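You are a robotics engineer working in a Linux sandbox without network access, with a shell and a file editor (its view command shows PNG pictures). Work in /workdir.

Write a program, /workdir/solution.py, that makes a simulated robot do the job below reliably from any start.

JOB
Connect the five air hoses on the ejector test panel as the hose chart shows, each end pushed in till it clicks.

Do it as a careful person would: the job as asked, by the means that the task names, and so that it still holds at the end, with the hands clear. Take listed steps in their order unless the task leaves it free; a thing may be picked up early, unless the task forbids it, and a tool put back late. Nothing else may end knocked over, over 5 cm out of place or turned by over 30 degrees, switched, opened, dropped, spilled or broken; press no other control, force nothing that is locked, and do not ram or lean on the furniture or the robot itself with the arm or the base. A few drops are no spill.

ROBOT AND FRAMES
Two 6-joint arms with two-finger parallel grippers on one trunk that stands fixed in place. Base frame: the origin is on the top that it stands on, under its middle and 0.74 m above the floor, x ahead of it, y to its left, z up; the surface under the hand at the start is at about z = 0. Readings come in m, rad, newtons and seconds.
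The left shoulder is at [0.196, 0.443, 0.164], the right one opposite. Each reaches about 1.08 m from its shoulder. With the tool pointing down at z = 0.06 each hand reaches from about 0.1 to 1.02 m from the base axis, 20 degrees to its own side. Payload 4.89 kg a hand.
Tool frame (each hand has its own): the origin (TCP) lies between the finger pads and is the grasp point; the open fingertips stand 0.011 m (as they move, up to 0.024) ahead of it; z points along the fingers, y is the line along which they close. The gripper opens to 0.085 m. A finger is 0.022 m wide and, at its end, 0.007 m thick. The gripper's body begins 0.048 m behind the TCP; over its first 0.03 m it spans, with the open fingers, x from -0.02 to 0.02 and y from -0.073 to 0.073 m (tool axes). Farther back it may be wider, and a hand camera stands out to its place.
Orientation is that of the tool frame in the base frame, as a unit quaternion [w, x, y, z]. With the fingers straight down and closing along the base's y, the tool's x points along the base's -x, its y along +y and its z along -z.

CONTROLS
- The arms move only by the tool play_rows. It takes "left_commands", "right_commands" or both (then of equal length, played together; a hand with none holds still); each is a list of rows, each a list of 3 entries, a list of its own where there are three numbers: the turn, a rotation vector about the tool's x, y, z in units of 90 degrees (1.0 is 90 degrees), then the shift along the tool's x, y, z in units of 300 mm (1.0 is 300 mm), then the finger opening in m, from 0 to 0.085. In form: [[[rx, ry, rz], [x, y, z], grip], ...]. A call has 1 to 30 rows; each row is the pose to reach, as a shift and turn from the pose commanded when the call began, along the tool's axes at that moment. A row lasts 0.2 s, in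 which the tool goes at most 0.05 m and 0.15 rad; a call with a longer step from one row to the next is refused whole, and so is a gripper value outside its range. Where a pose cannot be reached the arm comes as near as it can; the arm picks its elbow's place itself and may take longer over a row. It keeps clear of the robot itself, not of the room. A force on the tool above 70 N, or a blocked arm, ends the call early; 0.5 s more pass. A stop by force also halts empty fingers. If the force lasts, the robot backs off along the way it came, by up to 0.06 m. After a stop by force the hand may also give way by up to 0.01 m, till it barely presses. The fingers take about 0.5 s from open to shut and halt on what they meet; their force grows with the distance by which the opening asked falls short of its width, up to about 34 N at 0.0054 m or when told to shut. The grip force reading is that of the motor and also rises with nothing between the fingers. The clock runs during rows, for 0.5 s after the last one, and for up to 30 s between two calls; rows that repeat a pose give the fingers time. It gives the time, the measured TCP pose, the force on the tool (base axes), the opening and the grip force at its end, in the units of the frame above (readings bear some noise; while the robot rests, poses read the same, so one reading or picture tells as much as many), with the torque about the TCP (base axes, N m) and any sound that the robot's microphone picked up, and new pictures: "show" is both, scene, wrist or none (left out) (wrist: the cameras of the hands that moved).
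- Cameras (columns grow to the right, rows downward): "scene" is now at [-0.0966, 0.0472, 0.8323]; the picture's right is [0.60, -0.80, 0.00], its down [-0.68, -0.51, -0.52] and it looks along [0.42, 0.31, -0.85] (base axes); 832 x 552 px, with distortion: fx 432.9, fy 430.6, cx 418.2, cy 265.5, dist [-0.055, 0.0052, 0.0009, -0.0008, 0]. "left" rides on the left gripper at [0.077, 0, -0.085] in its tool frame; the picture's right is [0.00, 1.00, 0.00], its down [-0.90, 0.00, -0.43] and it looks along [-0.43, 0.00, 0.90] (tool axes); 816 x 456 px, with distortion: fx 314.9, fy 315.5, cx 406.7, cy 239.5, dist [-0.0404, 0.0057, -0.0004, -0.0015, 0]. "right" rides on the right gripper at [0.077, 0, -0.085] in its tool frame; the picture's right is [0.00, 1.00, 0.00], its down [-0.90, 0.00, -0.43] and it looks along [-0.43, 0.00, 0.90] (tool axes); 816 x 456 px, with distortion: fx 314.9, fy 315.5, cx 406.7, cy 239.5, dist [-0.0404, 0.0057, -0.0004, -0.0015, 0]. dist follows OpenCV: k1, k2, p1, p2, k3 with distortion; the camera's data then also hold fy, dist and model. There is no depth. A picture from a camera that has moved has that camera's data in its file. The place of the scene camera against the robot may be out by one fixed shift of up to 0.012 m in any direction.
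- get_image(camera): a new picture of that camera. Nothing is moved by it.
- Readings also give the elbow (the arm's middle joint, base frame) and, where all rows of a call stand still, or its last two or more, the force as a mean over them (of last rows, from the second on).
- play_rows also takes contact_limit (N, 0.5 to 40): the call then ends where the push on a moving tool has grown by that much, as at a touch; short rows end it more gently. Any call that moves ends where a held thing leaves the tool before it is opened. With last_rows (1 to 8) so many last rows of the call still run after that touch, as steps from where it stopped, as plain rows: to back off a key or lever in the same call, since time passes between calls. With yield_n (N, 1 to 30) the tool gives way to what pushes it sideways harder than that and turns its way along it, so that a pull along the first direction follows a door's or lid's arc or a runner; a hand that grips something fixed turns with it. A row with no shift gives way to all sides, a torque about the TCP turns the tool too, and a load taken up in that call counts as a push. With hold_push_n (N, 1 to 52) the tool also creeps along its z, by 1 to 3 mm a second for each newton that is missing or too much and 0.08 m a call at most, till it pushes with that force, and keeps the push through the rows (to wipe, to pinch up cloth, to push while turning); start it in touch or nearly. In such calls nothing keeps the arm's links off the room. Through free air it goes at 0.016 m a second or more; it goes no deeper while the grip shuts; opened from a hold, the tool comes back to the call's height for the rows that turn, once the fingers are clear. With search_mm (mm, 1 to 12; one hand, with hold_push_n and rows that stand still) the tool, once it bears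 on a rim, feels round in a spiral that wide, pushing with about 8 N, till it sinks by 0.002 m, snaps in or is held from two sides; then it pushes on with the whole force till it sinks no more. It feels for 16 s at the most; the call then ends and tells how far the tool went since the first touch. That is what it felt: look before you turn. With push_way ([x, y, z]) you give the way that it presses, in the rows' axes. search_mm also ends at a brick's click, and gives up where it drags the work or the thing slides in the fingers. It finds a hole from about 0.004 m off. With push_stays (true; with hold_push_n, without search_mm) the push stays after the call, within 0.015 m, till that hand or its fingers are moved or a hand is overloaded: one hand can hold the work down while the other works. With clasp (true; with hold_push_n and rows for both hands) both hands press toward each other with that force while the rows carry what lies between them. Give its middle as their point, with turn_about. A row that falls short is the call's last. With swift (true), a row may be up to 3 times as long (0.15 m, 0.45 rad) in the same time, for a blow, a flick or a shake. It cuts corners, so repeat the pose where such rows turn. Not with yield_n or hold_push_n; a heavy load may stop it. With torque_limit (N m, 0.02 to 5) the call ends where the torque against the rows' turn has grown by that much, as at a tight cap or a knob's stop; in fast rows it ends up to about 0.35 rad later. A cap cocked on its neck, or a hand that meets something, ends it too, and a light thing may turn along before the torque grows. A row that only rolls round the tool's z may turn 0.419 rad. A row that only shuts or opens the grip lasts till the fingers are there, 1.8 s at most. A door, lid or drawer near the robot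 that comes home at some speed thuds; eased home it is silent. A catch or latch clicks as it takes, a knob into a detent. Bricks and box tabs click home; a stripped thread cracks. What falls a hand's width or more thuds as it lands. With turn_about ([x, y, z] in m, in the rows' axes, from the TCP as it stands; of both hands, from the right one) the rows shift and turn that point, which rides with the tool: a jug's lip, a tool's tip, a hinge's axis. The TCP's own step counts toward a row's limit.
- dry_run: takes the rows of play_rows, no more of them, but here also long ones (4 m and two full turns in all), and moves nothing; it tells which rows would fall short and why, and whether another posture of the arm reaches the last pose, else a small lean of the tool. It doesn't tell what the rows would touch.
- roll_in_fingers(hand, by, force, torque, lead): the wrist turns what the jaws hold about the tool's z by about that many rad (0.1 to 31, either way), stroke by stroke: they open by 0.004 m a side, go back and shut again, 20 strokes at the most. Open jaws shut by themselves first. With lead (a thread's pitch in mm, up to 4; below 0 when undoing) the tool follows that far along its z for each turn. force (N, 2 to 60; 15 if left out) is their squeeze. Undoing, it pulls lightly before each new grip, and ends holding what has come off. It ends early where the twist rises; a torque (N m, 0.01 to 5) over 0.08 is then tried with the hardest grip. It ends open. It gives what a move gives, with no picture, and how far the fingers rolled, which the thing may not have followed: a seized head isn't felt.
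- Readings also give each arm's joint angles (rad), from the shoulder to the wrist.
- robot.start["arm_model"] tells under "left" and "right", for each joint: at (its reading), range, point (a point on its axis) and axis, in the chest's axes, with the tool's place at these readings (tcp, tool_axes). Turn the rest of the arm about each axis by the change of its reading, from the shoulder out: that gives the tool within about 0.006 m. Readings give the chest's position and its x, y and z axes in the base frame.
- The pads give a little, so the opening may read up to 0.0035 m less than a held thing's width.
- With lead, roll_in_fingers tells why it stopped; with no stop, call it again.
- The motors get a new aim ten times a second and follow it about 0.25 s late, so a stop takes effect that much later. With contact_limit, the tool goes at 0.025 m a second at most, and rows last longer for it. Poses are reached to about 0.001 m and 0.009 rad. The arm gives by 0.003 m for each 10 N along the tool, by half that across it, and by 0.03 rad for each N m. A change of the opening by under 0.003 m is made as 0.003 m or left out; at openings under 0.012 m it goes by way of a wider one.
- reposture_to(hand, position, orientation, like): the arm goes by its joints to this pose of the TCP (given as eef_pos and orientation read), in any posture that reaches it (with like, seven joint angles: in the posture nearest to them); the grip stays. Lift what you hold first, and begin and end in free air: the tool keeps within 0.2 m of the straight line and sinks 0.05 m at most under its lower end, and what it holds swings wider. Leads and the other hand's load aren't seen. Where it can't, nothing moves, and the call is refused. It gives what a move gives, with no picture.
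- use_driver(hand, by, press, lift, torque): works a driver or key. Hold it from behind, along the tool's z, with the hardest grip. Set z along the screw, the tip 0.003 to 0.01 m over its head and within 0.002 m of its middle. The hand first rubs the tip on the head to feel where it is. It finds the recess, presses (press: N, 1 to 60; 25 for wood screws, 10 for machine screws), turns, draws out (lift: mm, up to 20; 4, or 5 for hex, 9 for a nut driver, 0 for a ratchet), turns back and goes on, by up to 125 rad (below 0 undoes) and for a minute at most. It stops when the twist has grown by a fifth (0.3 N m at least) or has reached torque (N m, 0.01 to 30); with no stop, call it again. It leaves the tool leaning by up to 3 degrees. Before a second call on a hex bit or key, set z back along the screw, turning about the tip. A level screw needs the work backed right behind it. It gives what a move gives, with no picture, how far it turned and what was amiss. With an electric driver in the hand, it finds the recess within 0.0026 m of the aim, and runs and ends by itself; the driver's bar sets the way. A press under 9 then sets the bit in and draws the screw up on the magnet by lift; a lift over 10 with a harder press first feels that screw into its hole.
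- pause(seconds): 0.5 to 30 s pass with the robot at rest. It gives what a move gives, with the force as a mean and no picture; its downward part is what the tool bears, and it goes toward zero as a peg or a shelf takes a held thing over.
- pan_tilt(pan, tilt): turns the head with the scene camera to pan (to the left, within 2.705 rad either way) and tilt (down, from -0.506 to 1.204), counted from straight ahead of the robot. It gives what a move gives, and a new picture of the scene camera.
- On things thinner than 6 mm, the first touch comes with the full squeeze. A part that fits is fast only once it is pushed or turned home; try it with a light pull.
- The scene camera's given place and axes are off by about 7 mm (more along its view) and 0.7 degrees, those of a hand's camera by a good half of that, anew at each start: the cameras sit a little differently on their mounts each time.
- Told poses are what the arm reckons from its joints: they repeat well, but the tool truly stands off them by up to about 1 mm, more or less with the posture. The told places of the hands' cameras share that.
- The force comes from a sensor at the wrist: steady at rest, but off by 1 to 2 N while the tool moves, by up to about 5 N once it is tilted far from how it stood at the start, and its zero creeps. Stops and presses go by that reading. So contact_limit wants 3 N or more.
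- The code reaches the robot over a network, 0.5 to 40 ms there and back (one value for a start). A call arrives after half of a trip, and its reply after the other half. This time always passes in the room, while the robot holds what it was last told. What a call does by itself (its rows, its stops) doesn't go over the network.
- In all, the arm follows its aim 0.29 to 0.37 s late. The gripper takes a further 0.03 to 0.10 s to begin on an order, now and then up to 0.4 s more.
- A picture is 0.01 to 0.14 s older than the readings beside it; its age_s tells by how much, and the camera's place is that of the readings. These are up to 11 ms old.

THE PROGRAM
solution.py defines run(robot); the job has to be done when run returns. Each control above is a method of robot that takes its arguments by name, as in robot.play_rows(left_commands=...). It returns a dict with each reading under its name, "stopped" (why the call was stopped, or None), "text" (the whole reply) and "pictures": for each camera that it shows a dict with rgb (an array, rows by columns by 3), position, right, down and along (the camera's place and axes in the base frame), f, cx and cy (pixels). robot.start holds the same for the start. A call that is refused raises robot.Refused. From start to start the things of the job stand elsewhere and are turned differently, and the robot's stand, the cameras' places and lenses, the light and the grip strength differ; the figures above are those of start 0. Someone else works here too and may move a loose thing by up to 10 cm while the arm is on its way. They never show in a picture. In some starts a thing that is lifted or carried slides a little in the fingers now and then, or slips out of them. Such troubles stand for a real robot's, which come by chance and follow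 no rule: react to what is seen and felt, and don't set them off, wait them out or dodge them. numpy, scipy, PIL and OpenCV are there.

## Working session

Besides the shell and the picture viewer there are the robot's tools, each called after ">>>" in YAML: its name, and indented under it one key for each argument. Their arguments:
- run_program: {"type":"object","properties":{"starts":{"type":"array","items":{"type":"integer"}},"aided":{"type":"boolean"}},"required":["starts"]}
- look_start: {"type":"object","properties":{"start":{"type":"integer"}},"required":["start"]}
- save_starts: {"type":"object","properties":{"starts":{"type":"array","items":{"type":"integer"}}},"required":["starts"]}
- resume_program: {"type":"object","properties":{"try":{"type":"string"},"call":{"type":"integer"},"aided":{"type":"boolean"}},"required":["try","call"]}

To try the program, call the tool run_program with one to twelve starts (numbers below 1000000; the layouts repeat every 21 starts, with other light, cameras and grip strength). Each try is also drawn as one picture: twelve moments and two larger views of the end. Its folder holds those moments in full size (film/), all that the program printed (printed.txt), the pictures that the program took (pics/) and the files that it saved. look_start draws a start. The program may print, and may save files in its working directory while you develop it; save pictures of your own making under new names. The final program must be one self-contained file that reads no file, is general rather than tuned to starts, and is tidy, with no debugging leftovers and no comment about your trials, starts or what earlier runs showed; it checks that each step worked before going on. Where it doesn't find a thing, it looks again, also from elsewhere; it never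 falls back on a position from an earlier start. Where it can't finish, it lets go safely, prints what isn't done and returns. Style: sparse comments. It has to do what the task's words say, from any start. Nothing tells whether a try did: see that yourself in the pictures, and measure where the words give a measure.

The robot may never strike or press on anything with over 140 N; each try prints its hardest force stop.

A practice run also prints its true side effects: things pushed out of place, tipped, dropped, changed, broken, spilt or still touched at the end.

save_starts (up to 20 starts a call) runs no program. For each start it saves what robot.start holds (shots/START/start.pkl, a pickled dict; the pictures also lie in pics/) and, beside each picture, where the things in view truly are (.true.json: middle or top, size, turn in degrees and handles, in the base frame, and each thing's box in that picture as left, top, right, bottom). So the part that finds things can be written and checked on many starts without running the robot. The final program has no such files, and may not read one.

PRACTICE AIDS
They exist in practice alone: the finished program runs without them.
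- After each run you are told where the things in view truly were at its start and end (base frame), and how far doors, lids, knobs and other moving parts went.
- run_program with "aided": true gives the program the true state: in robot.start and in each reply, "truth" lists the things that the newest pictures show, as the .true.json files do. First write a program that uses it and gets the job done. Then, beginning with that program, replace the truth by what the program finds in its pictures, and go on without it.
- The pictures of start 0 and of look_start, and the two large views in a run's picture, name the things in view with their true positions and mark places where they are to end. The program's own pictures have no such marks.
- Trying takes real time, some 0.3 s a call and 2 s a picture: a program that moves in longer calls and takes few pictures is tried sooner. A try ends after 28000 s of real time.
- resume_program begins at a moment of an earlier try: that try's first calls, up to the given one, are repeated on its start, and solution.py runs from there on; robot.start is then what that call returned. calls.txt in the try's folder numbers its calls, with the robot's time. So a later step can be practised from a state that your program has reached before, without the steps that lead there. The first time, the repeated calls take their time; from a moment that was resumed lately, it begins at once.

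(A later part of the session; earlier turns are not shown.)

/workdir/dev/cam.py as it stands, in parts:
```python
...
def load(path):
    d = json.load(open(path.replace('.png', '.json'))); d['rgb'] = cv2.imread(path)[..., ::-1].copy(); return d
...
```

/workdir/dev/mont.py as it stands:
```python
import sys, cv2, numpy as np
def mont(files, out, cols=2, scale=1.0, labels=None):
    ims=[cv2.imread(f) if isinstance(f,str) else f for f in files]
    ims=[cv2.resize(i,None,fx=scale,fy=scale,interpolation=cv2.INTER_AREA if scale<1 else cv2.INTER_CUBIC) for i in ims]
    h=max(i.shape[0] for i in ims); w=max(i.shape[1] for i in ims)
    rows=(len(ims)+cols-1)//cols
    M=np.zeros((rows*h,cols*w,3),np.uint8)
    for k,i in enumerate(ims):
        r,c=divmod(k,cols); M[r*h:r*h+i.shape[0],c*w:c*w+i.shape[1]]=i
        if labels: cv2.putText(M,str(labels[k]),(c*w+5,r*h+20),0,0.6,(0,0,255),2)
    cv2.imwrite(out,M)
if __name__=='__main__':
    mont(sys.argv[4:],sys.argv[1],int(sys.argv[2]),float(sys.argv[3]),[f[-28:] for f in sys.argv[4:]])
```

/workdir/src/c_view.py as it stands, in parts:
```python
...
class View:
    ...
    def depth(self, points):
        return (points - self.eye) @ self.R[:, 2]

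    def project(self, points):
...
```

View /workdir/dev/m_chart.png

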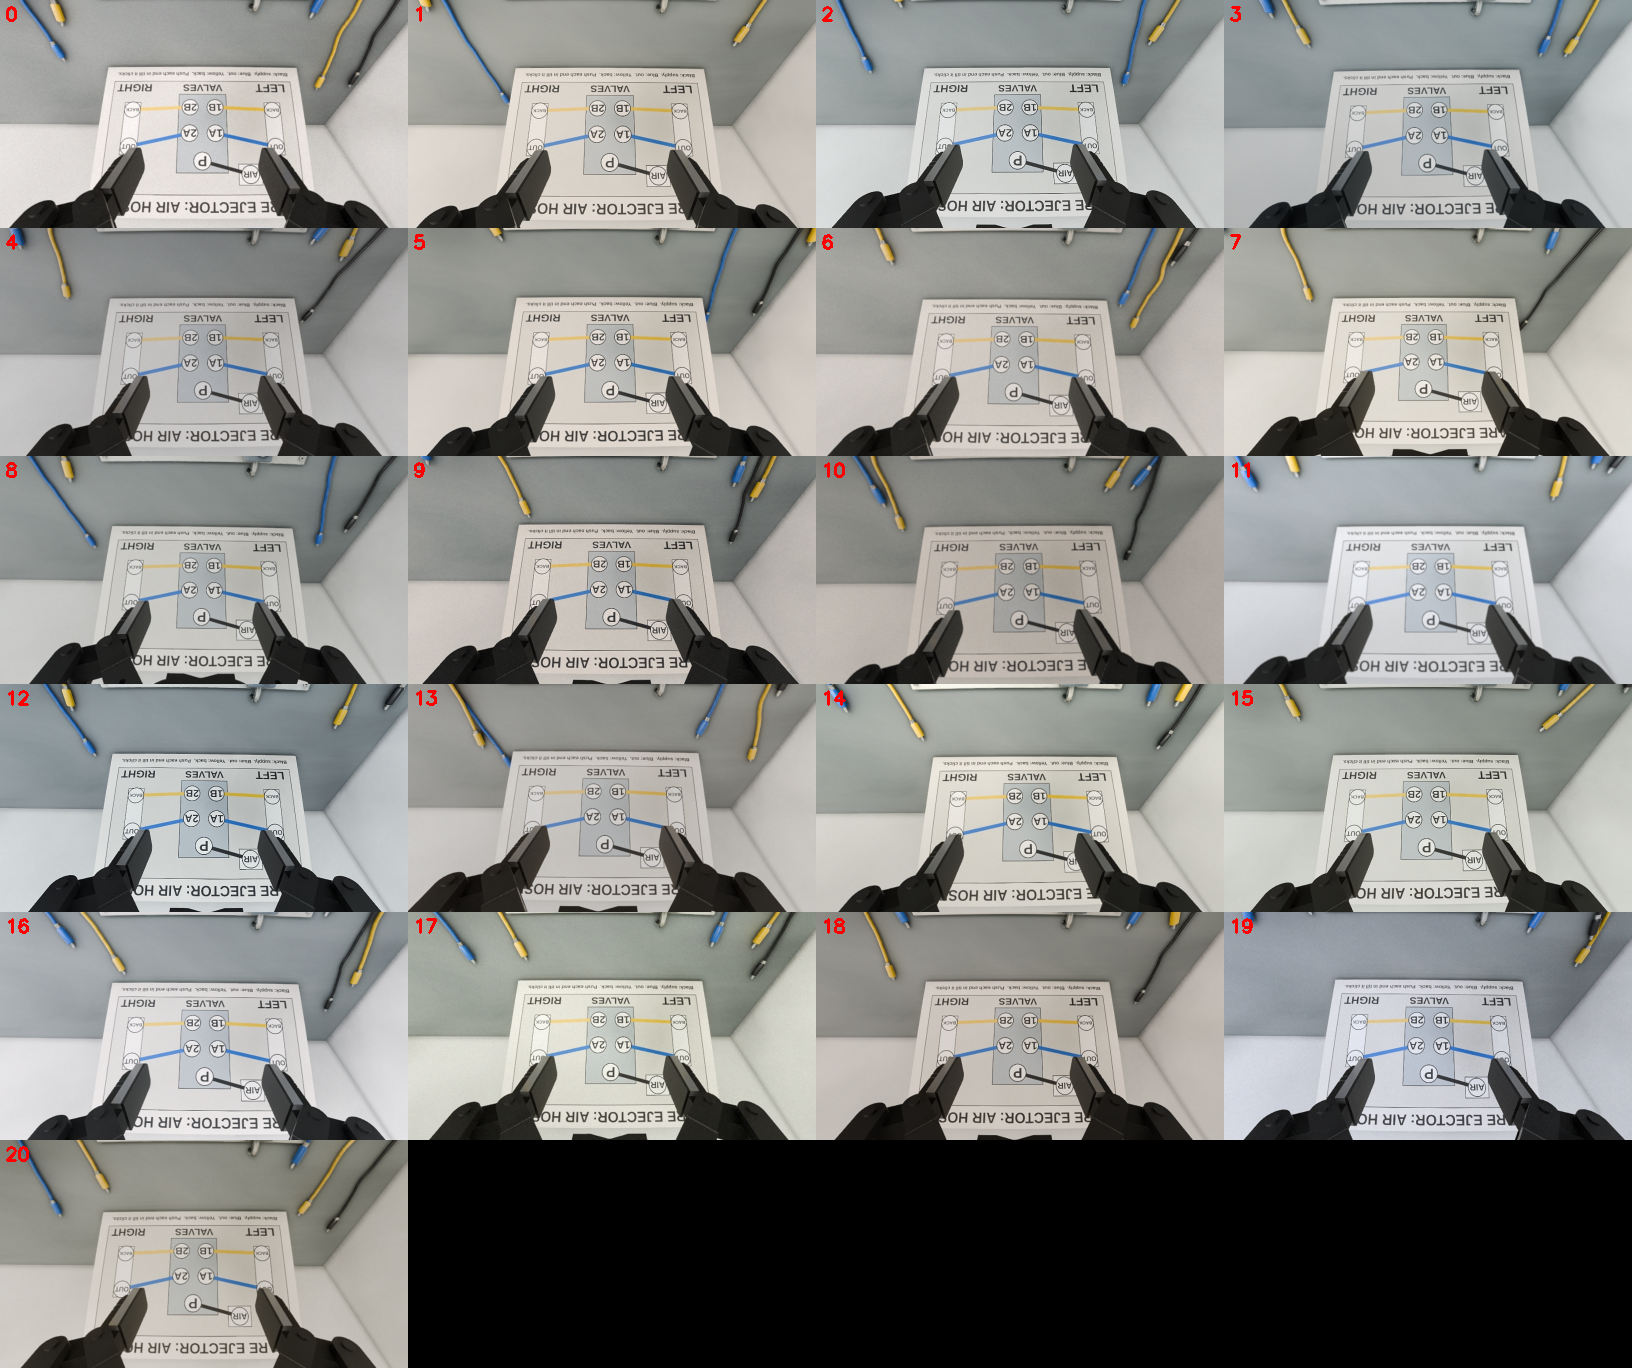

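View /workdir/dev/m_l.png

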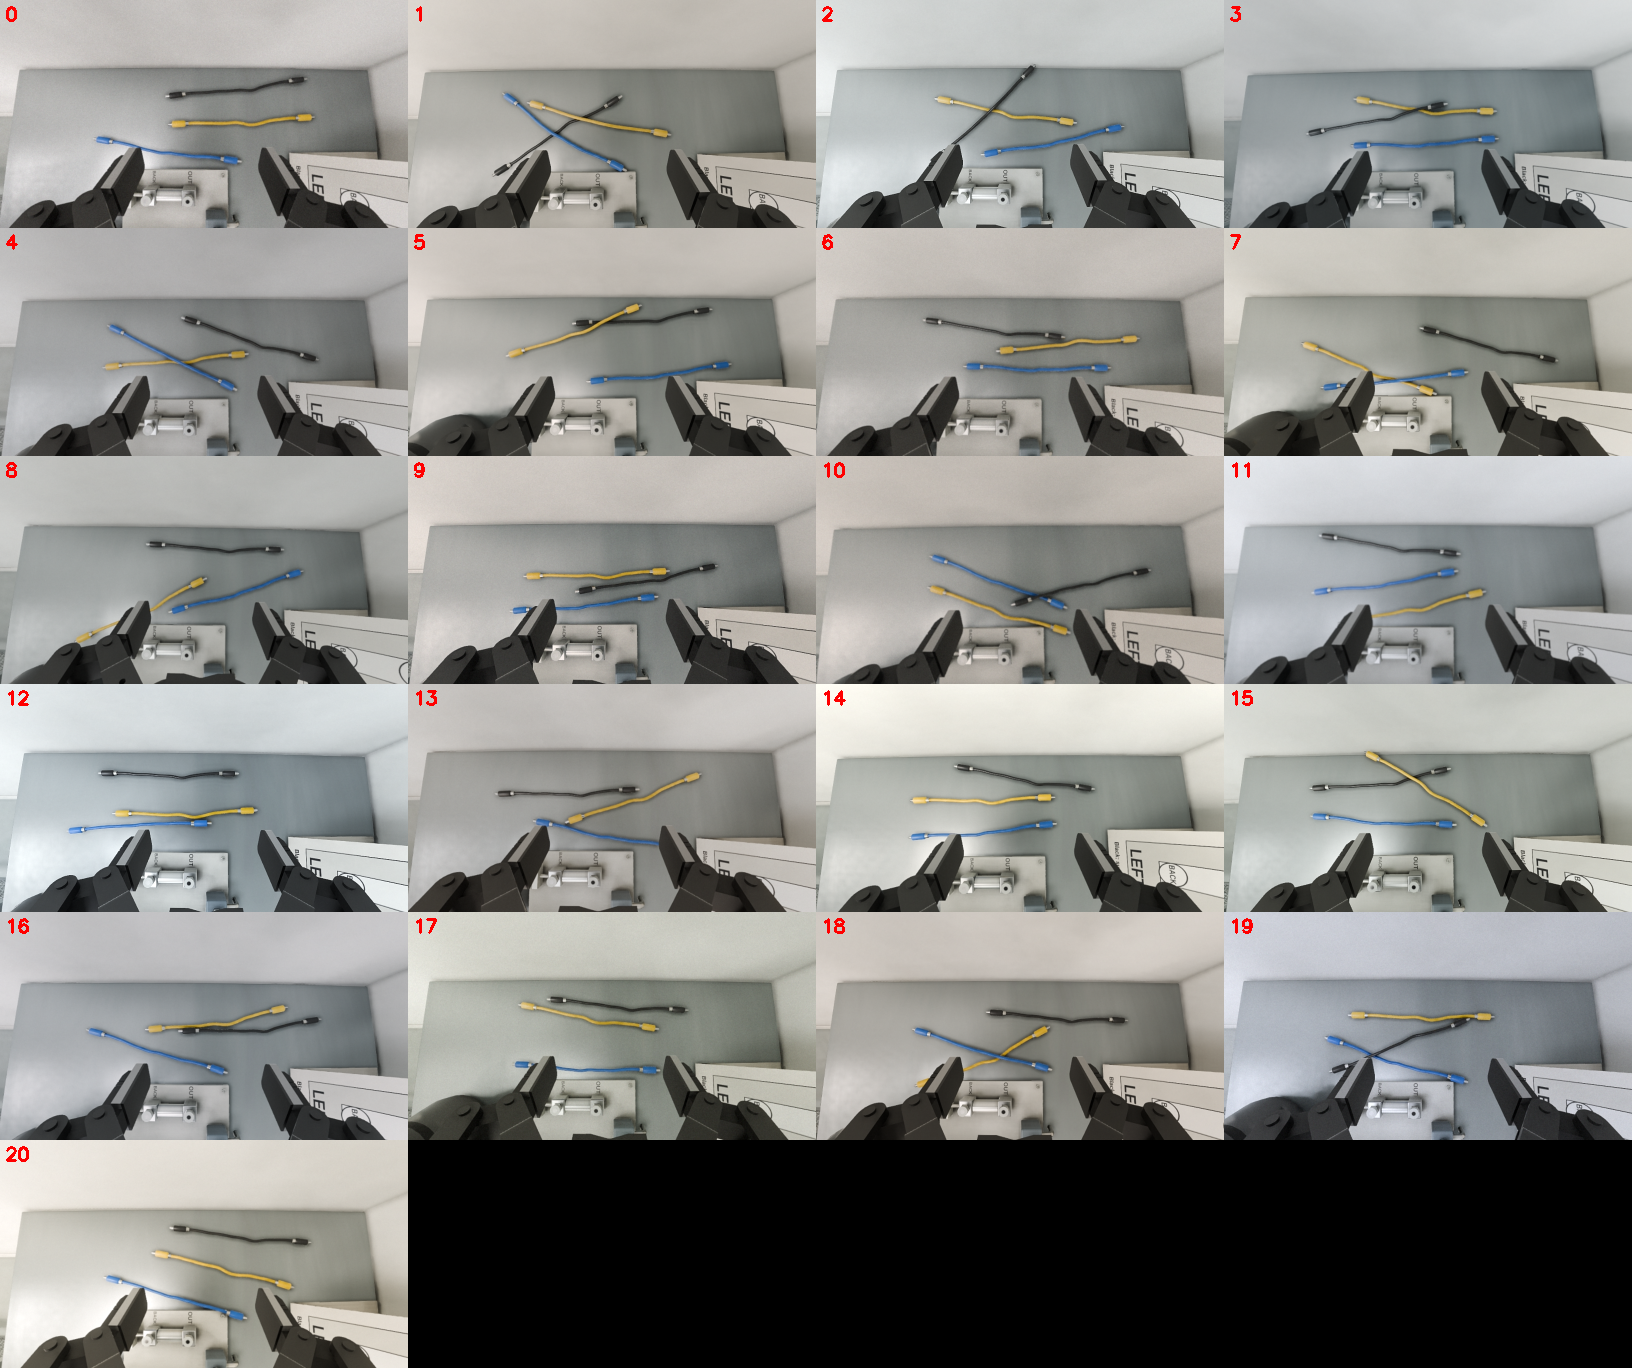

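View /workdir/dev/m_r.png

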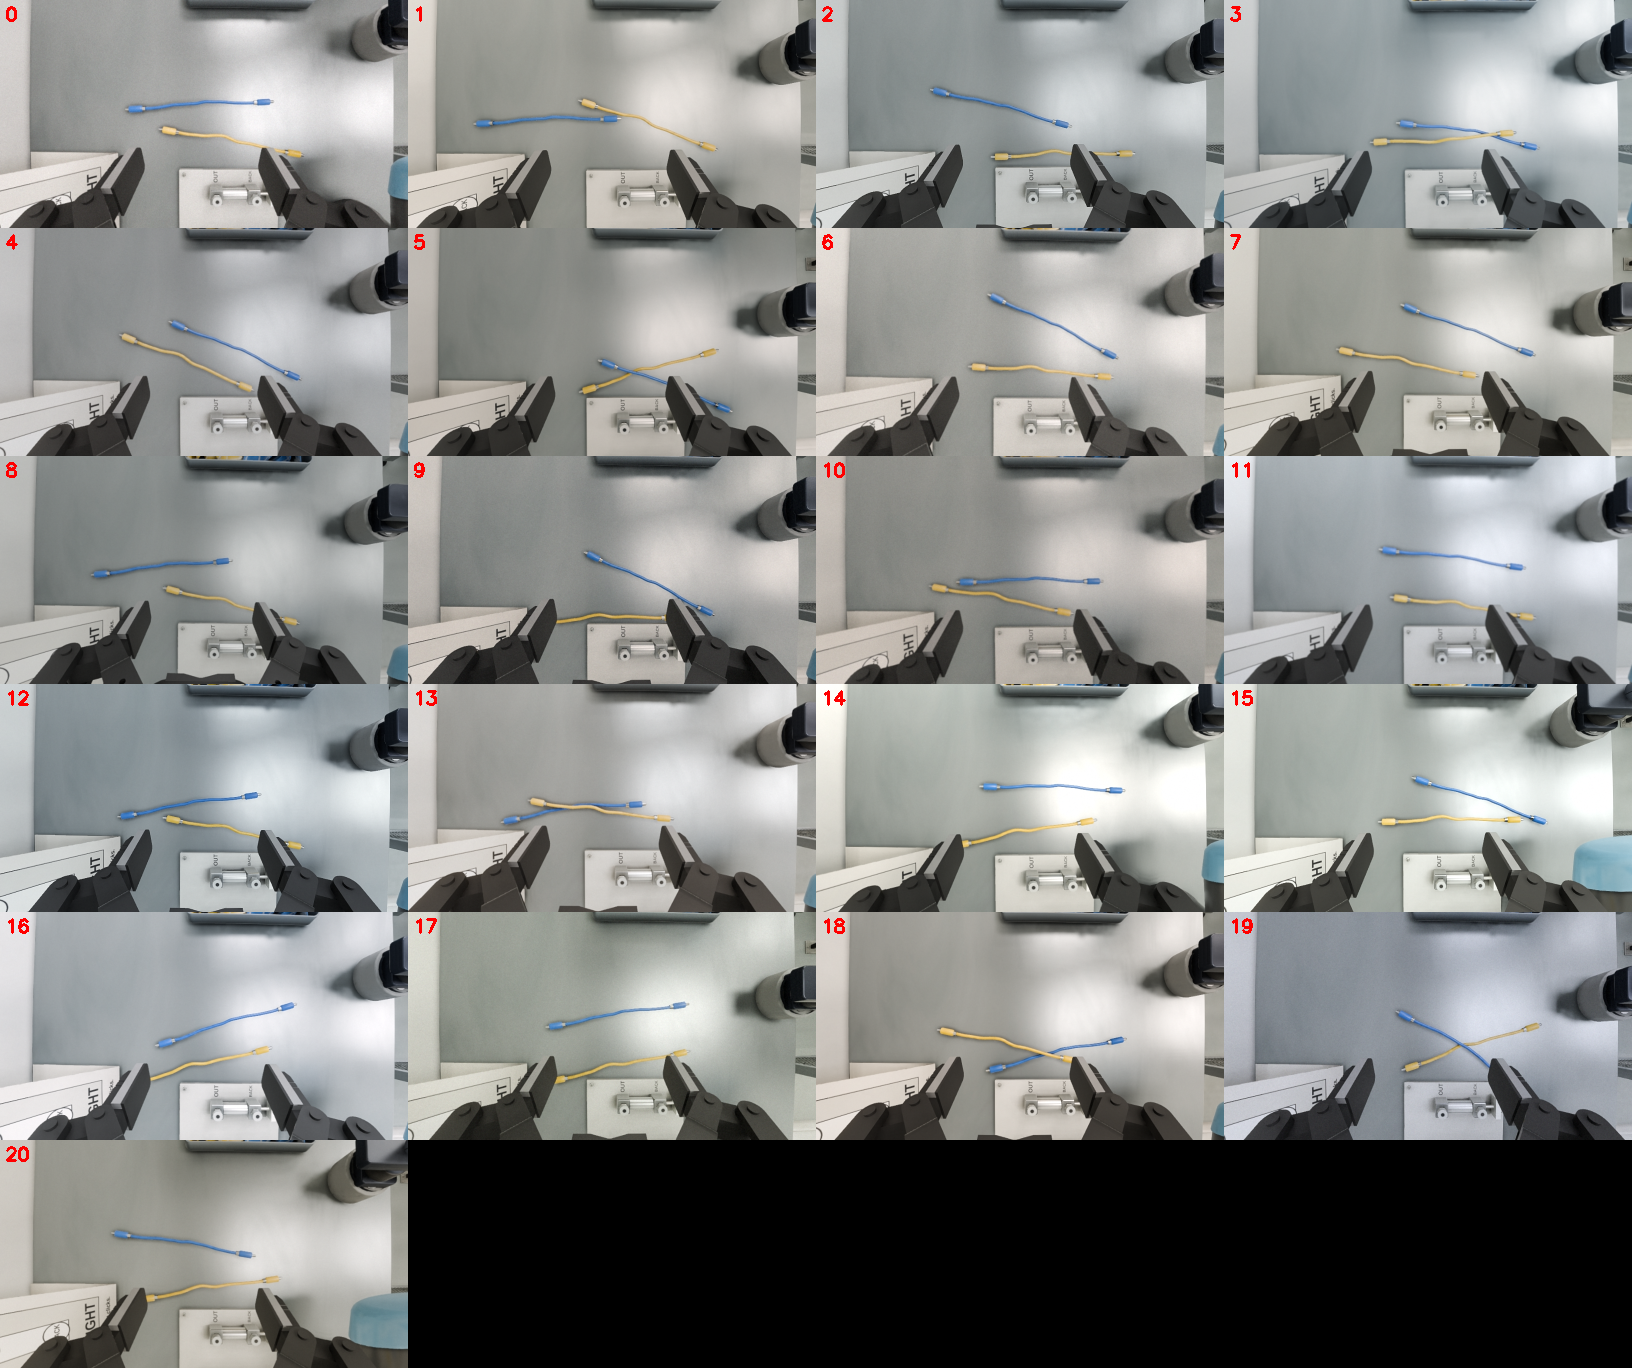

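```bash
cd /workdir; ls runs/00[5-9]_start0/pics/*left.png | wc -l; ls runs/009_start0/pics/*.png | head -50; cat dev/base.py | head -80
```

```text
32
runs/009_start0/pics/073_left.png
runs/009_start0/pics/082_left.png
runs/009_start0/pics/093_left.png
runs/009_start0/pics/104_left.png
runs/009_start0/pics/114_left.png
runs/009_start0/pics/127_left.png
runs/009_start0/pics/130_left.png
runs/009_start0/pics/155_left.png
runs/009_start0/pics/161_left.png
runs/009_start0/pics/164_left.png
runs/009_start0/pics/170_left.png
import numpy as np, cv2, pickle, time
from scipy.spatial.transform import Rotation as Rot

def quat_R(q):
    return Rot.from_quat([q[1], q[2], q[3], q[0]]).as_matrix()
def R_quat(R):
    q = Rot.from_matrix(R).as_quat(); return [float(q[3]), float(q[0]), float(q[1]), float(q[2])]
def rv(v): return Rot.from_rotvec(v).as_matrix()
DOWN = np.diag([-1., 1, -1])
def Rz(a): return rv([0, 0, a])
def Ry(a): return rv([0, a, 0])

QUIET = True
class Bot:
    def __init__(s, robot):
        s.r = robot; s.last = robot.start
        s.cmd = {h: s.pose(h) for h in ('left', 'right')}
        s.grip = {h: min(0.085, s.last[h + '_grip_width']) for h in ('left', 'right')}
        s.n = 0
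    def pose(s, h):
        return np.array(s.last[h + '_eef_pos']), quat_R(s.last[h + '_orientation'])
    def move(s, h, p, R=None, grip=None, v=0.04, w=0.12, hold=0, **kw):
        p0, R0 = s.cmd[h]
        p = np.array(p, float); R = R0 if R is None else R
        if grip is not None: s.grip[h] = grip
        d = Rot.from_matrix(R0.T @ R).as_rotvec()
        n = max(1, int(np.ceil(max(np.linalg.norm(p - p0) / v, np.linalg.norm(d) / w))))
        path = [(p0 + (p - p0) * k / n, R0 @ rv(d * k / n)) for k in range(1, n + 1)] + [(p, R)] * hold
        while path:
            part, path = path[:30], path[30:]
            pc, Rc = s.cmd[h]
            rows = [[list(Rot.from_matrix(Rc.T @ b).as_rotvec() / (np.pi / 2)), list(Rc.T @ (a - pc) / 0.3), s.grip[h]] for a, b in part]
            s.last = s.r.play_rows(**{h + '_commands': rows}, **kw)
            s.cmd[h] = part[-1]
            if s.last['stopped']:
                print('STOP', s.last['stopped']); s.cmd[h] = s.pose(h); break
        e = s.pose(h)
        if np.linalg.norm(Rot.from_matrix(e[1].T @ s.cmd[h][1]).as_rotvec()) > 0.03: s.cmd[h] = e
        if not QUIET: print(h, 'at', e[0], 'err', np.round(e[0] - p, 4), round(np.linalg.norm(Rot.from_matrix(e[1].T @ R).as_rotvec()), 4), s.last[h + '_joint angles'], s.last[h + '_contact_force'], s.last[h+'_grip_width'], s.last['time_s'])
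        return s.last
    def snap(s, cam, name=None):
        r = s.r.get_image(camera=cam)
        s.n += 1
        pickle.dump(r, open(f'snap_{name or s.n}.pkl', 'wb'))
        return r
def unit(v):
    v = np.array(v, float); return v / np.linalg.norm(v, axis=-1, keepdims=True)
def frame(z, x):
    z = unit(z); x = np.array(x, float); x = unit(x - z * (x @ z))
    return np.c_[x, np.cross(z, x), z]
def az(a): return np.array([np.cos(a), np.sin(a), 0.])
def tool_for(axis, side, phi):
    "axis: tip direction, side: direction from the sleeve to the hand"
    axis = unit(axis); side = np.array(side, float); side = unit(side - axis * (side @ axis))
    z = axis * np.cos(phi) - side * np.sin(phi); x = axis * np.sin(phi) + side * np.cos(phi)
    return np.c_[x, np.cross(z, x), z]
def joints(b, h):
    q = b.last[h + '_joint angles']; return np.array(q[:2] + q[3:])
def follow(s, h, path, **kw):
    while path:
        part, path = path[:30], path[30:]
        pc, Rc = s.cmd[h]
        rows = [[list(Rot.from_matrix(Rc.T @ b).as_rotvec() / (np.pi / 2)), list(Rc.T @ (a - pc) / 0.3), s.grip[h]] for a, b in part]
        s.last = s.r.play_rows(**{h + '_commands': rows}, **kw)
        s.cmd[h] = part[-1]
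        if s.last['stopped']:
            print('STOP', s.last['stopped']); s.cmd[h] = s.pose(h); break
def jmove(b, h, p, R, n=None):
    k = Kin(h); q0 = joints(b, h); q1 = k.ik(np.array(p, float), R)
    n = n or int(np.ceil(np.abs(q1 - q0).sum() / 0.12)) + 2
    follow(b, h, [k.fk(q0 + (q1 - q0) * i / n) for i in range(1, n + 1)][:-1] + [(np.array(p, float), R)])
    print('jmove', h, np.round(joints(b, h) - q1, 3), b.last['time_s'])
def ends(r, name):
    return [(t['centre'], t.get('yaw'), t.get('tilt')) for t in r['truth'] if t['name'] == name]
UP = np.array([0, 0, 1.])
def look_R(direction, upv=UP):
    d = unit(direction); dn = unit(upv - d * (upv @ d))
    z = d * 0.9026 - dn * 0.4305; x = -d * 0.4305 - dn * 0.9026
    return np.c_[x, np.cross(z, x), z]
def look_pose(eye, at):
```

```bash
cd /workdir && python3 dev/mont.py dev/m1.png 3 0.66 $(ls runs/00[4-9]_start0/pics/*left.png | awk 'NR%2==0' | head -15)
```

```text
(no output)
```

View /workdir/dev/m1.png

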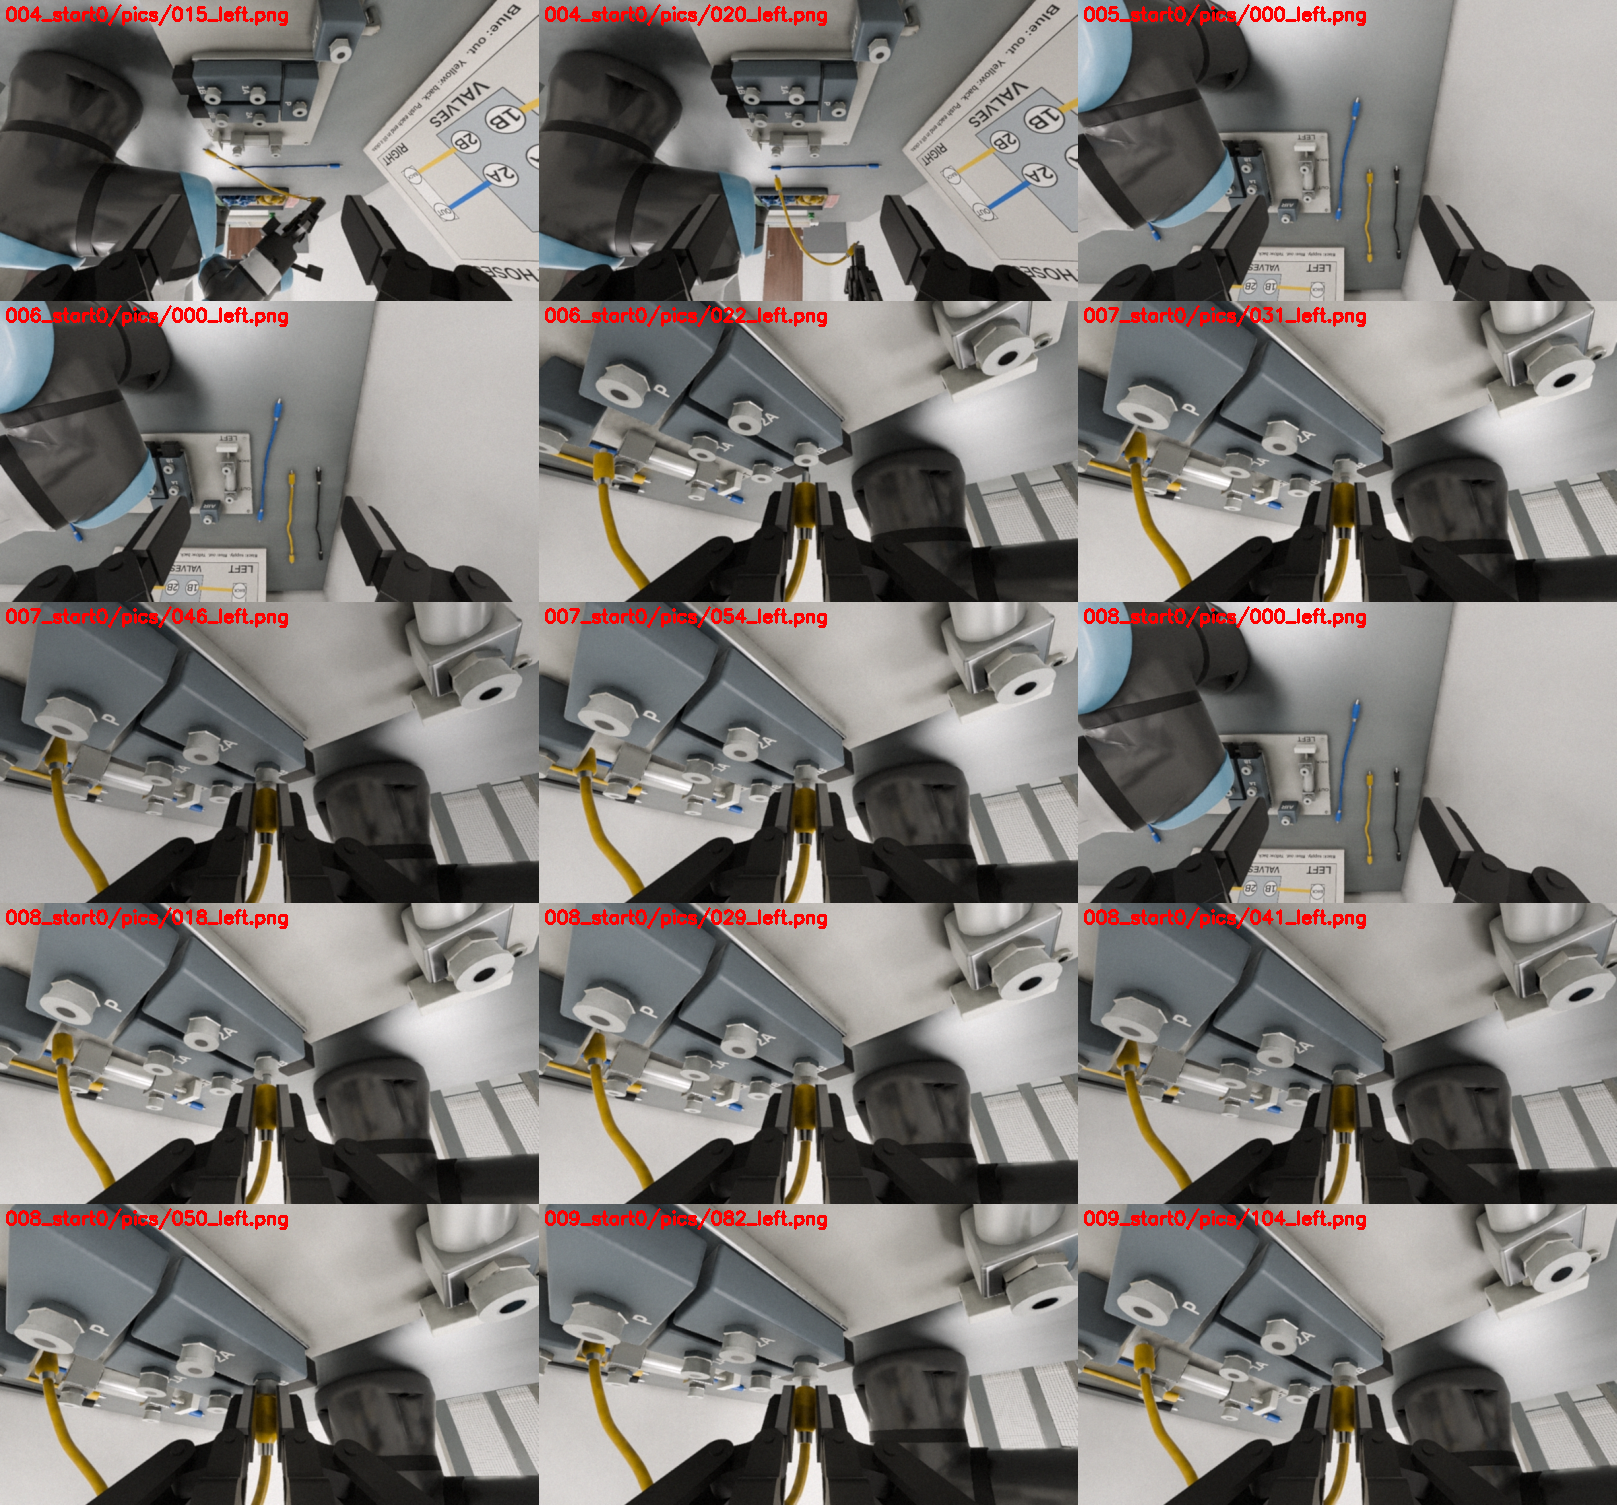

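```bash
cd /workdir && cat > dev/data.py <<'E'
import pickle, glob, re, numpy as np, sys, os
sys.path.insert(0,'/workdir')
def lib(pattern='src/[a-z]_*.py'):
    g={}
    for f in sorted(glob.glob('/workdir/'+pattern)):
        exec(compile(open(f).read(),f,'exec'),g)
    return g
def survey(g,k,names=('top','c0','c1','c2','c3','r','chart','l')):
    d=glob.glob(f'/workdir/runs/01[012]_start{k}')[0]
    txt=open(d+'/printed.txt').read()
    nums=[float(x) for x in re.findall(r'-?\d+\.?\d*(?:e[-+]\d+)?',[l for l in txt.split('\n') if l.startswith('RESULT')][0])]
    mount=np.array(nums[:6]); room=g['Room'](nums[6:9],nums[9])
    views={}; truth={}
    for n in names:
        pic,pose,w,t=pickle.load(open(f'{d}/v_{n}.pkl','rb'))
        views[n]=g['View'](pic,mount,pose,w)
        for e in t or []:
            if e['name'].endswith('hose end'): truth[tuple(np.round(e['centre'],2))]=e
    return views,room,list(truth.values())
E
python3 - <<'E'
from dev.data import *
import cv2
g=lib()
rows=[]
for k in [0,2,12,14,15,19]:
    V,room,T=survey(g,k)
    if k==0: print(T[0])
    crops=[]
    for t in T:
        c=np.array(t['centre'])
        best=None
        for n,v in V.items():
            px=v.project(c)
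            if 30<px[0]<786 and 30<px[1]<290:
                d=v.depth(c)
                if best is None or d<best[0]: best=(d,v,px)
        d,v,px=best
        im=cv2.getRectSubPix(v.rgb,(54,54),tuple(map(float,px)))
        crops.append(cv2.resize(im,None,fx=3,fy=3,interpolation=cv2.INTER_NEAREST))
    while len(crops)<10: crops.append(crops[0]*0)
    rows.append(np.hstack(crops[:10]))
cv2.imwrite('dev/m1.png',np.vstack(rows)[:,:,::-1])
E
```

```text
{'name': 'black hose end', 'centre': [0.309, 0.78, 0.007], 'size': [0.013, 0.013, 0.036], 'yaw': -82.0, 'tilt': 90, 'foot_top_z': [0.0, 0.013]}
```

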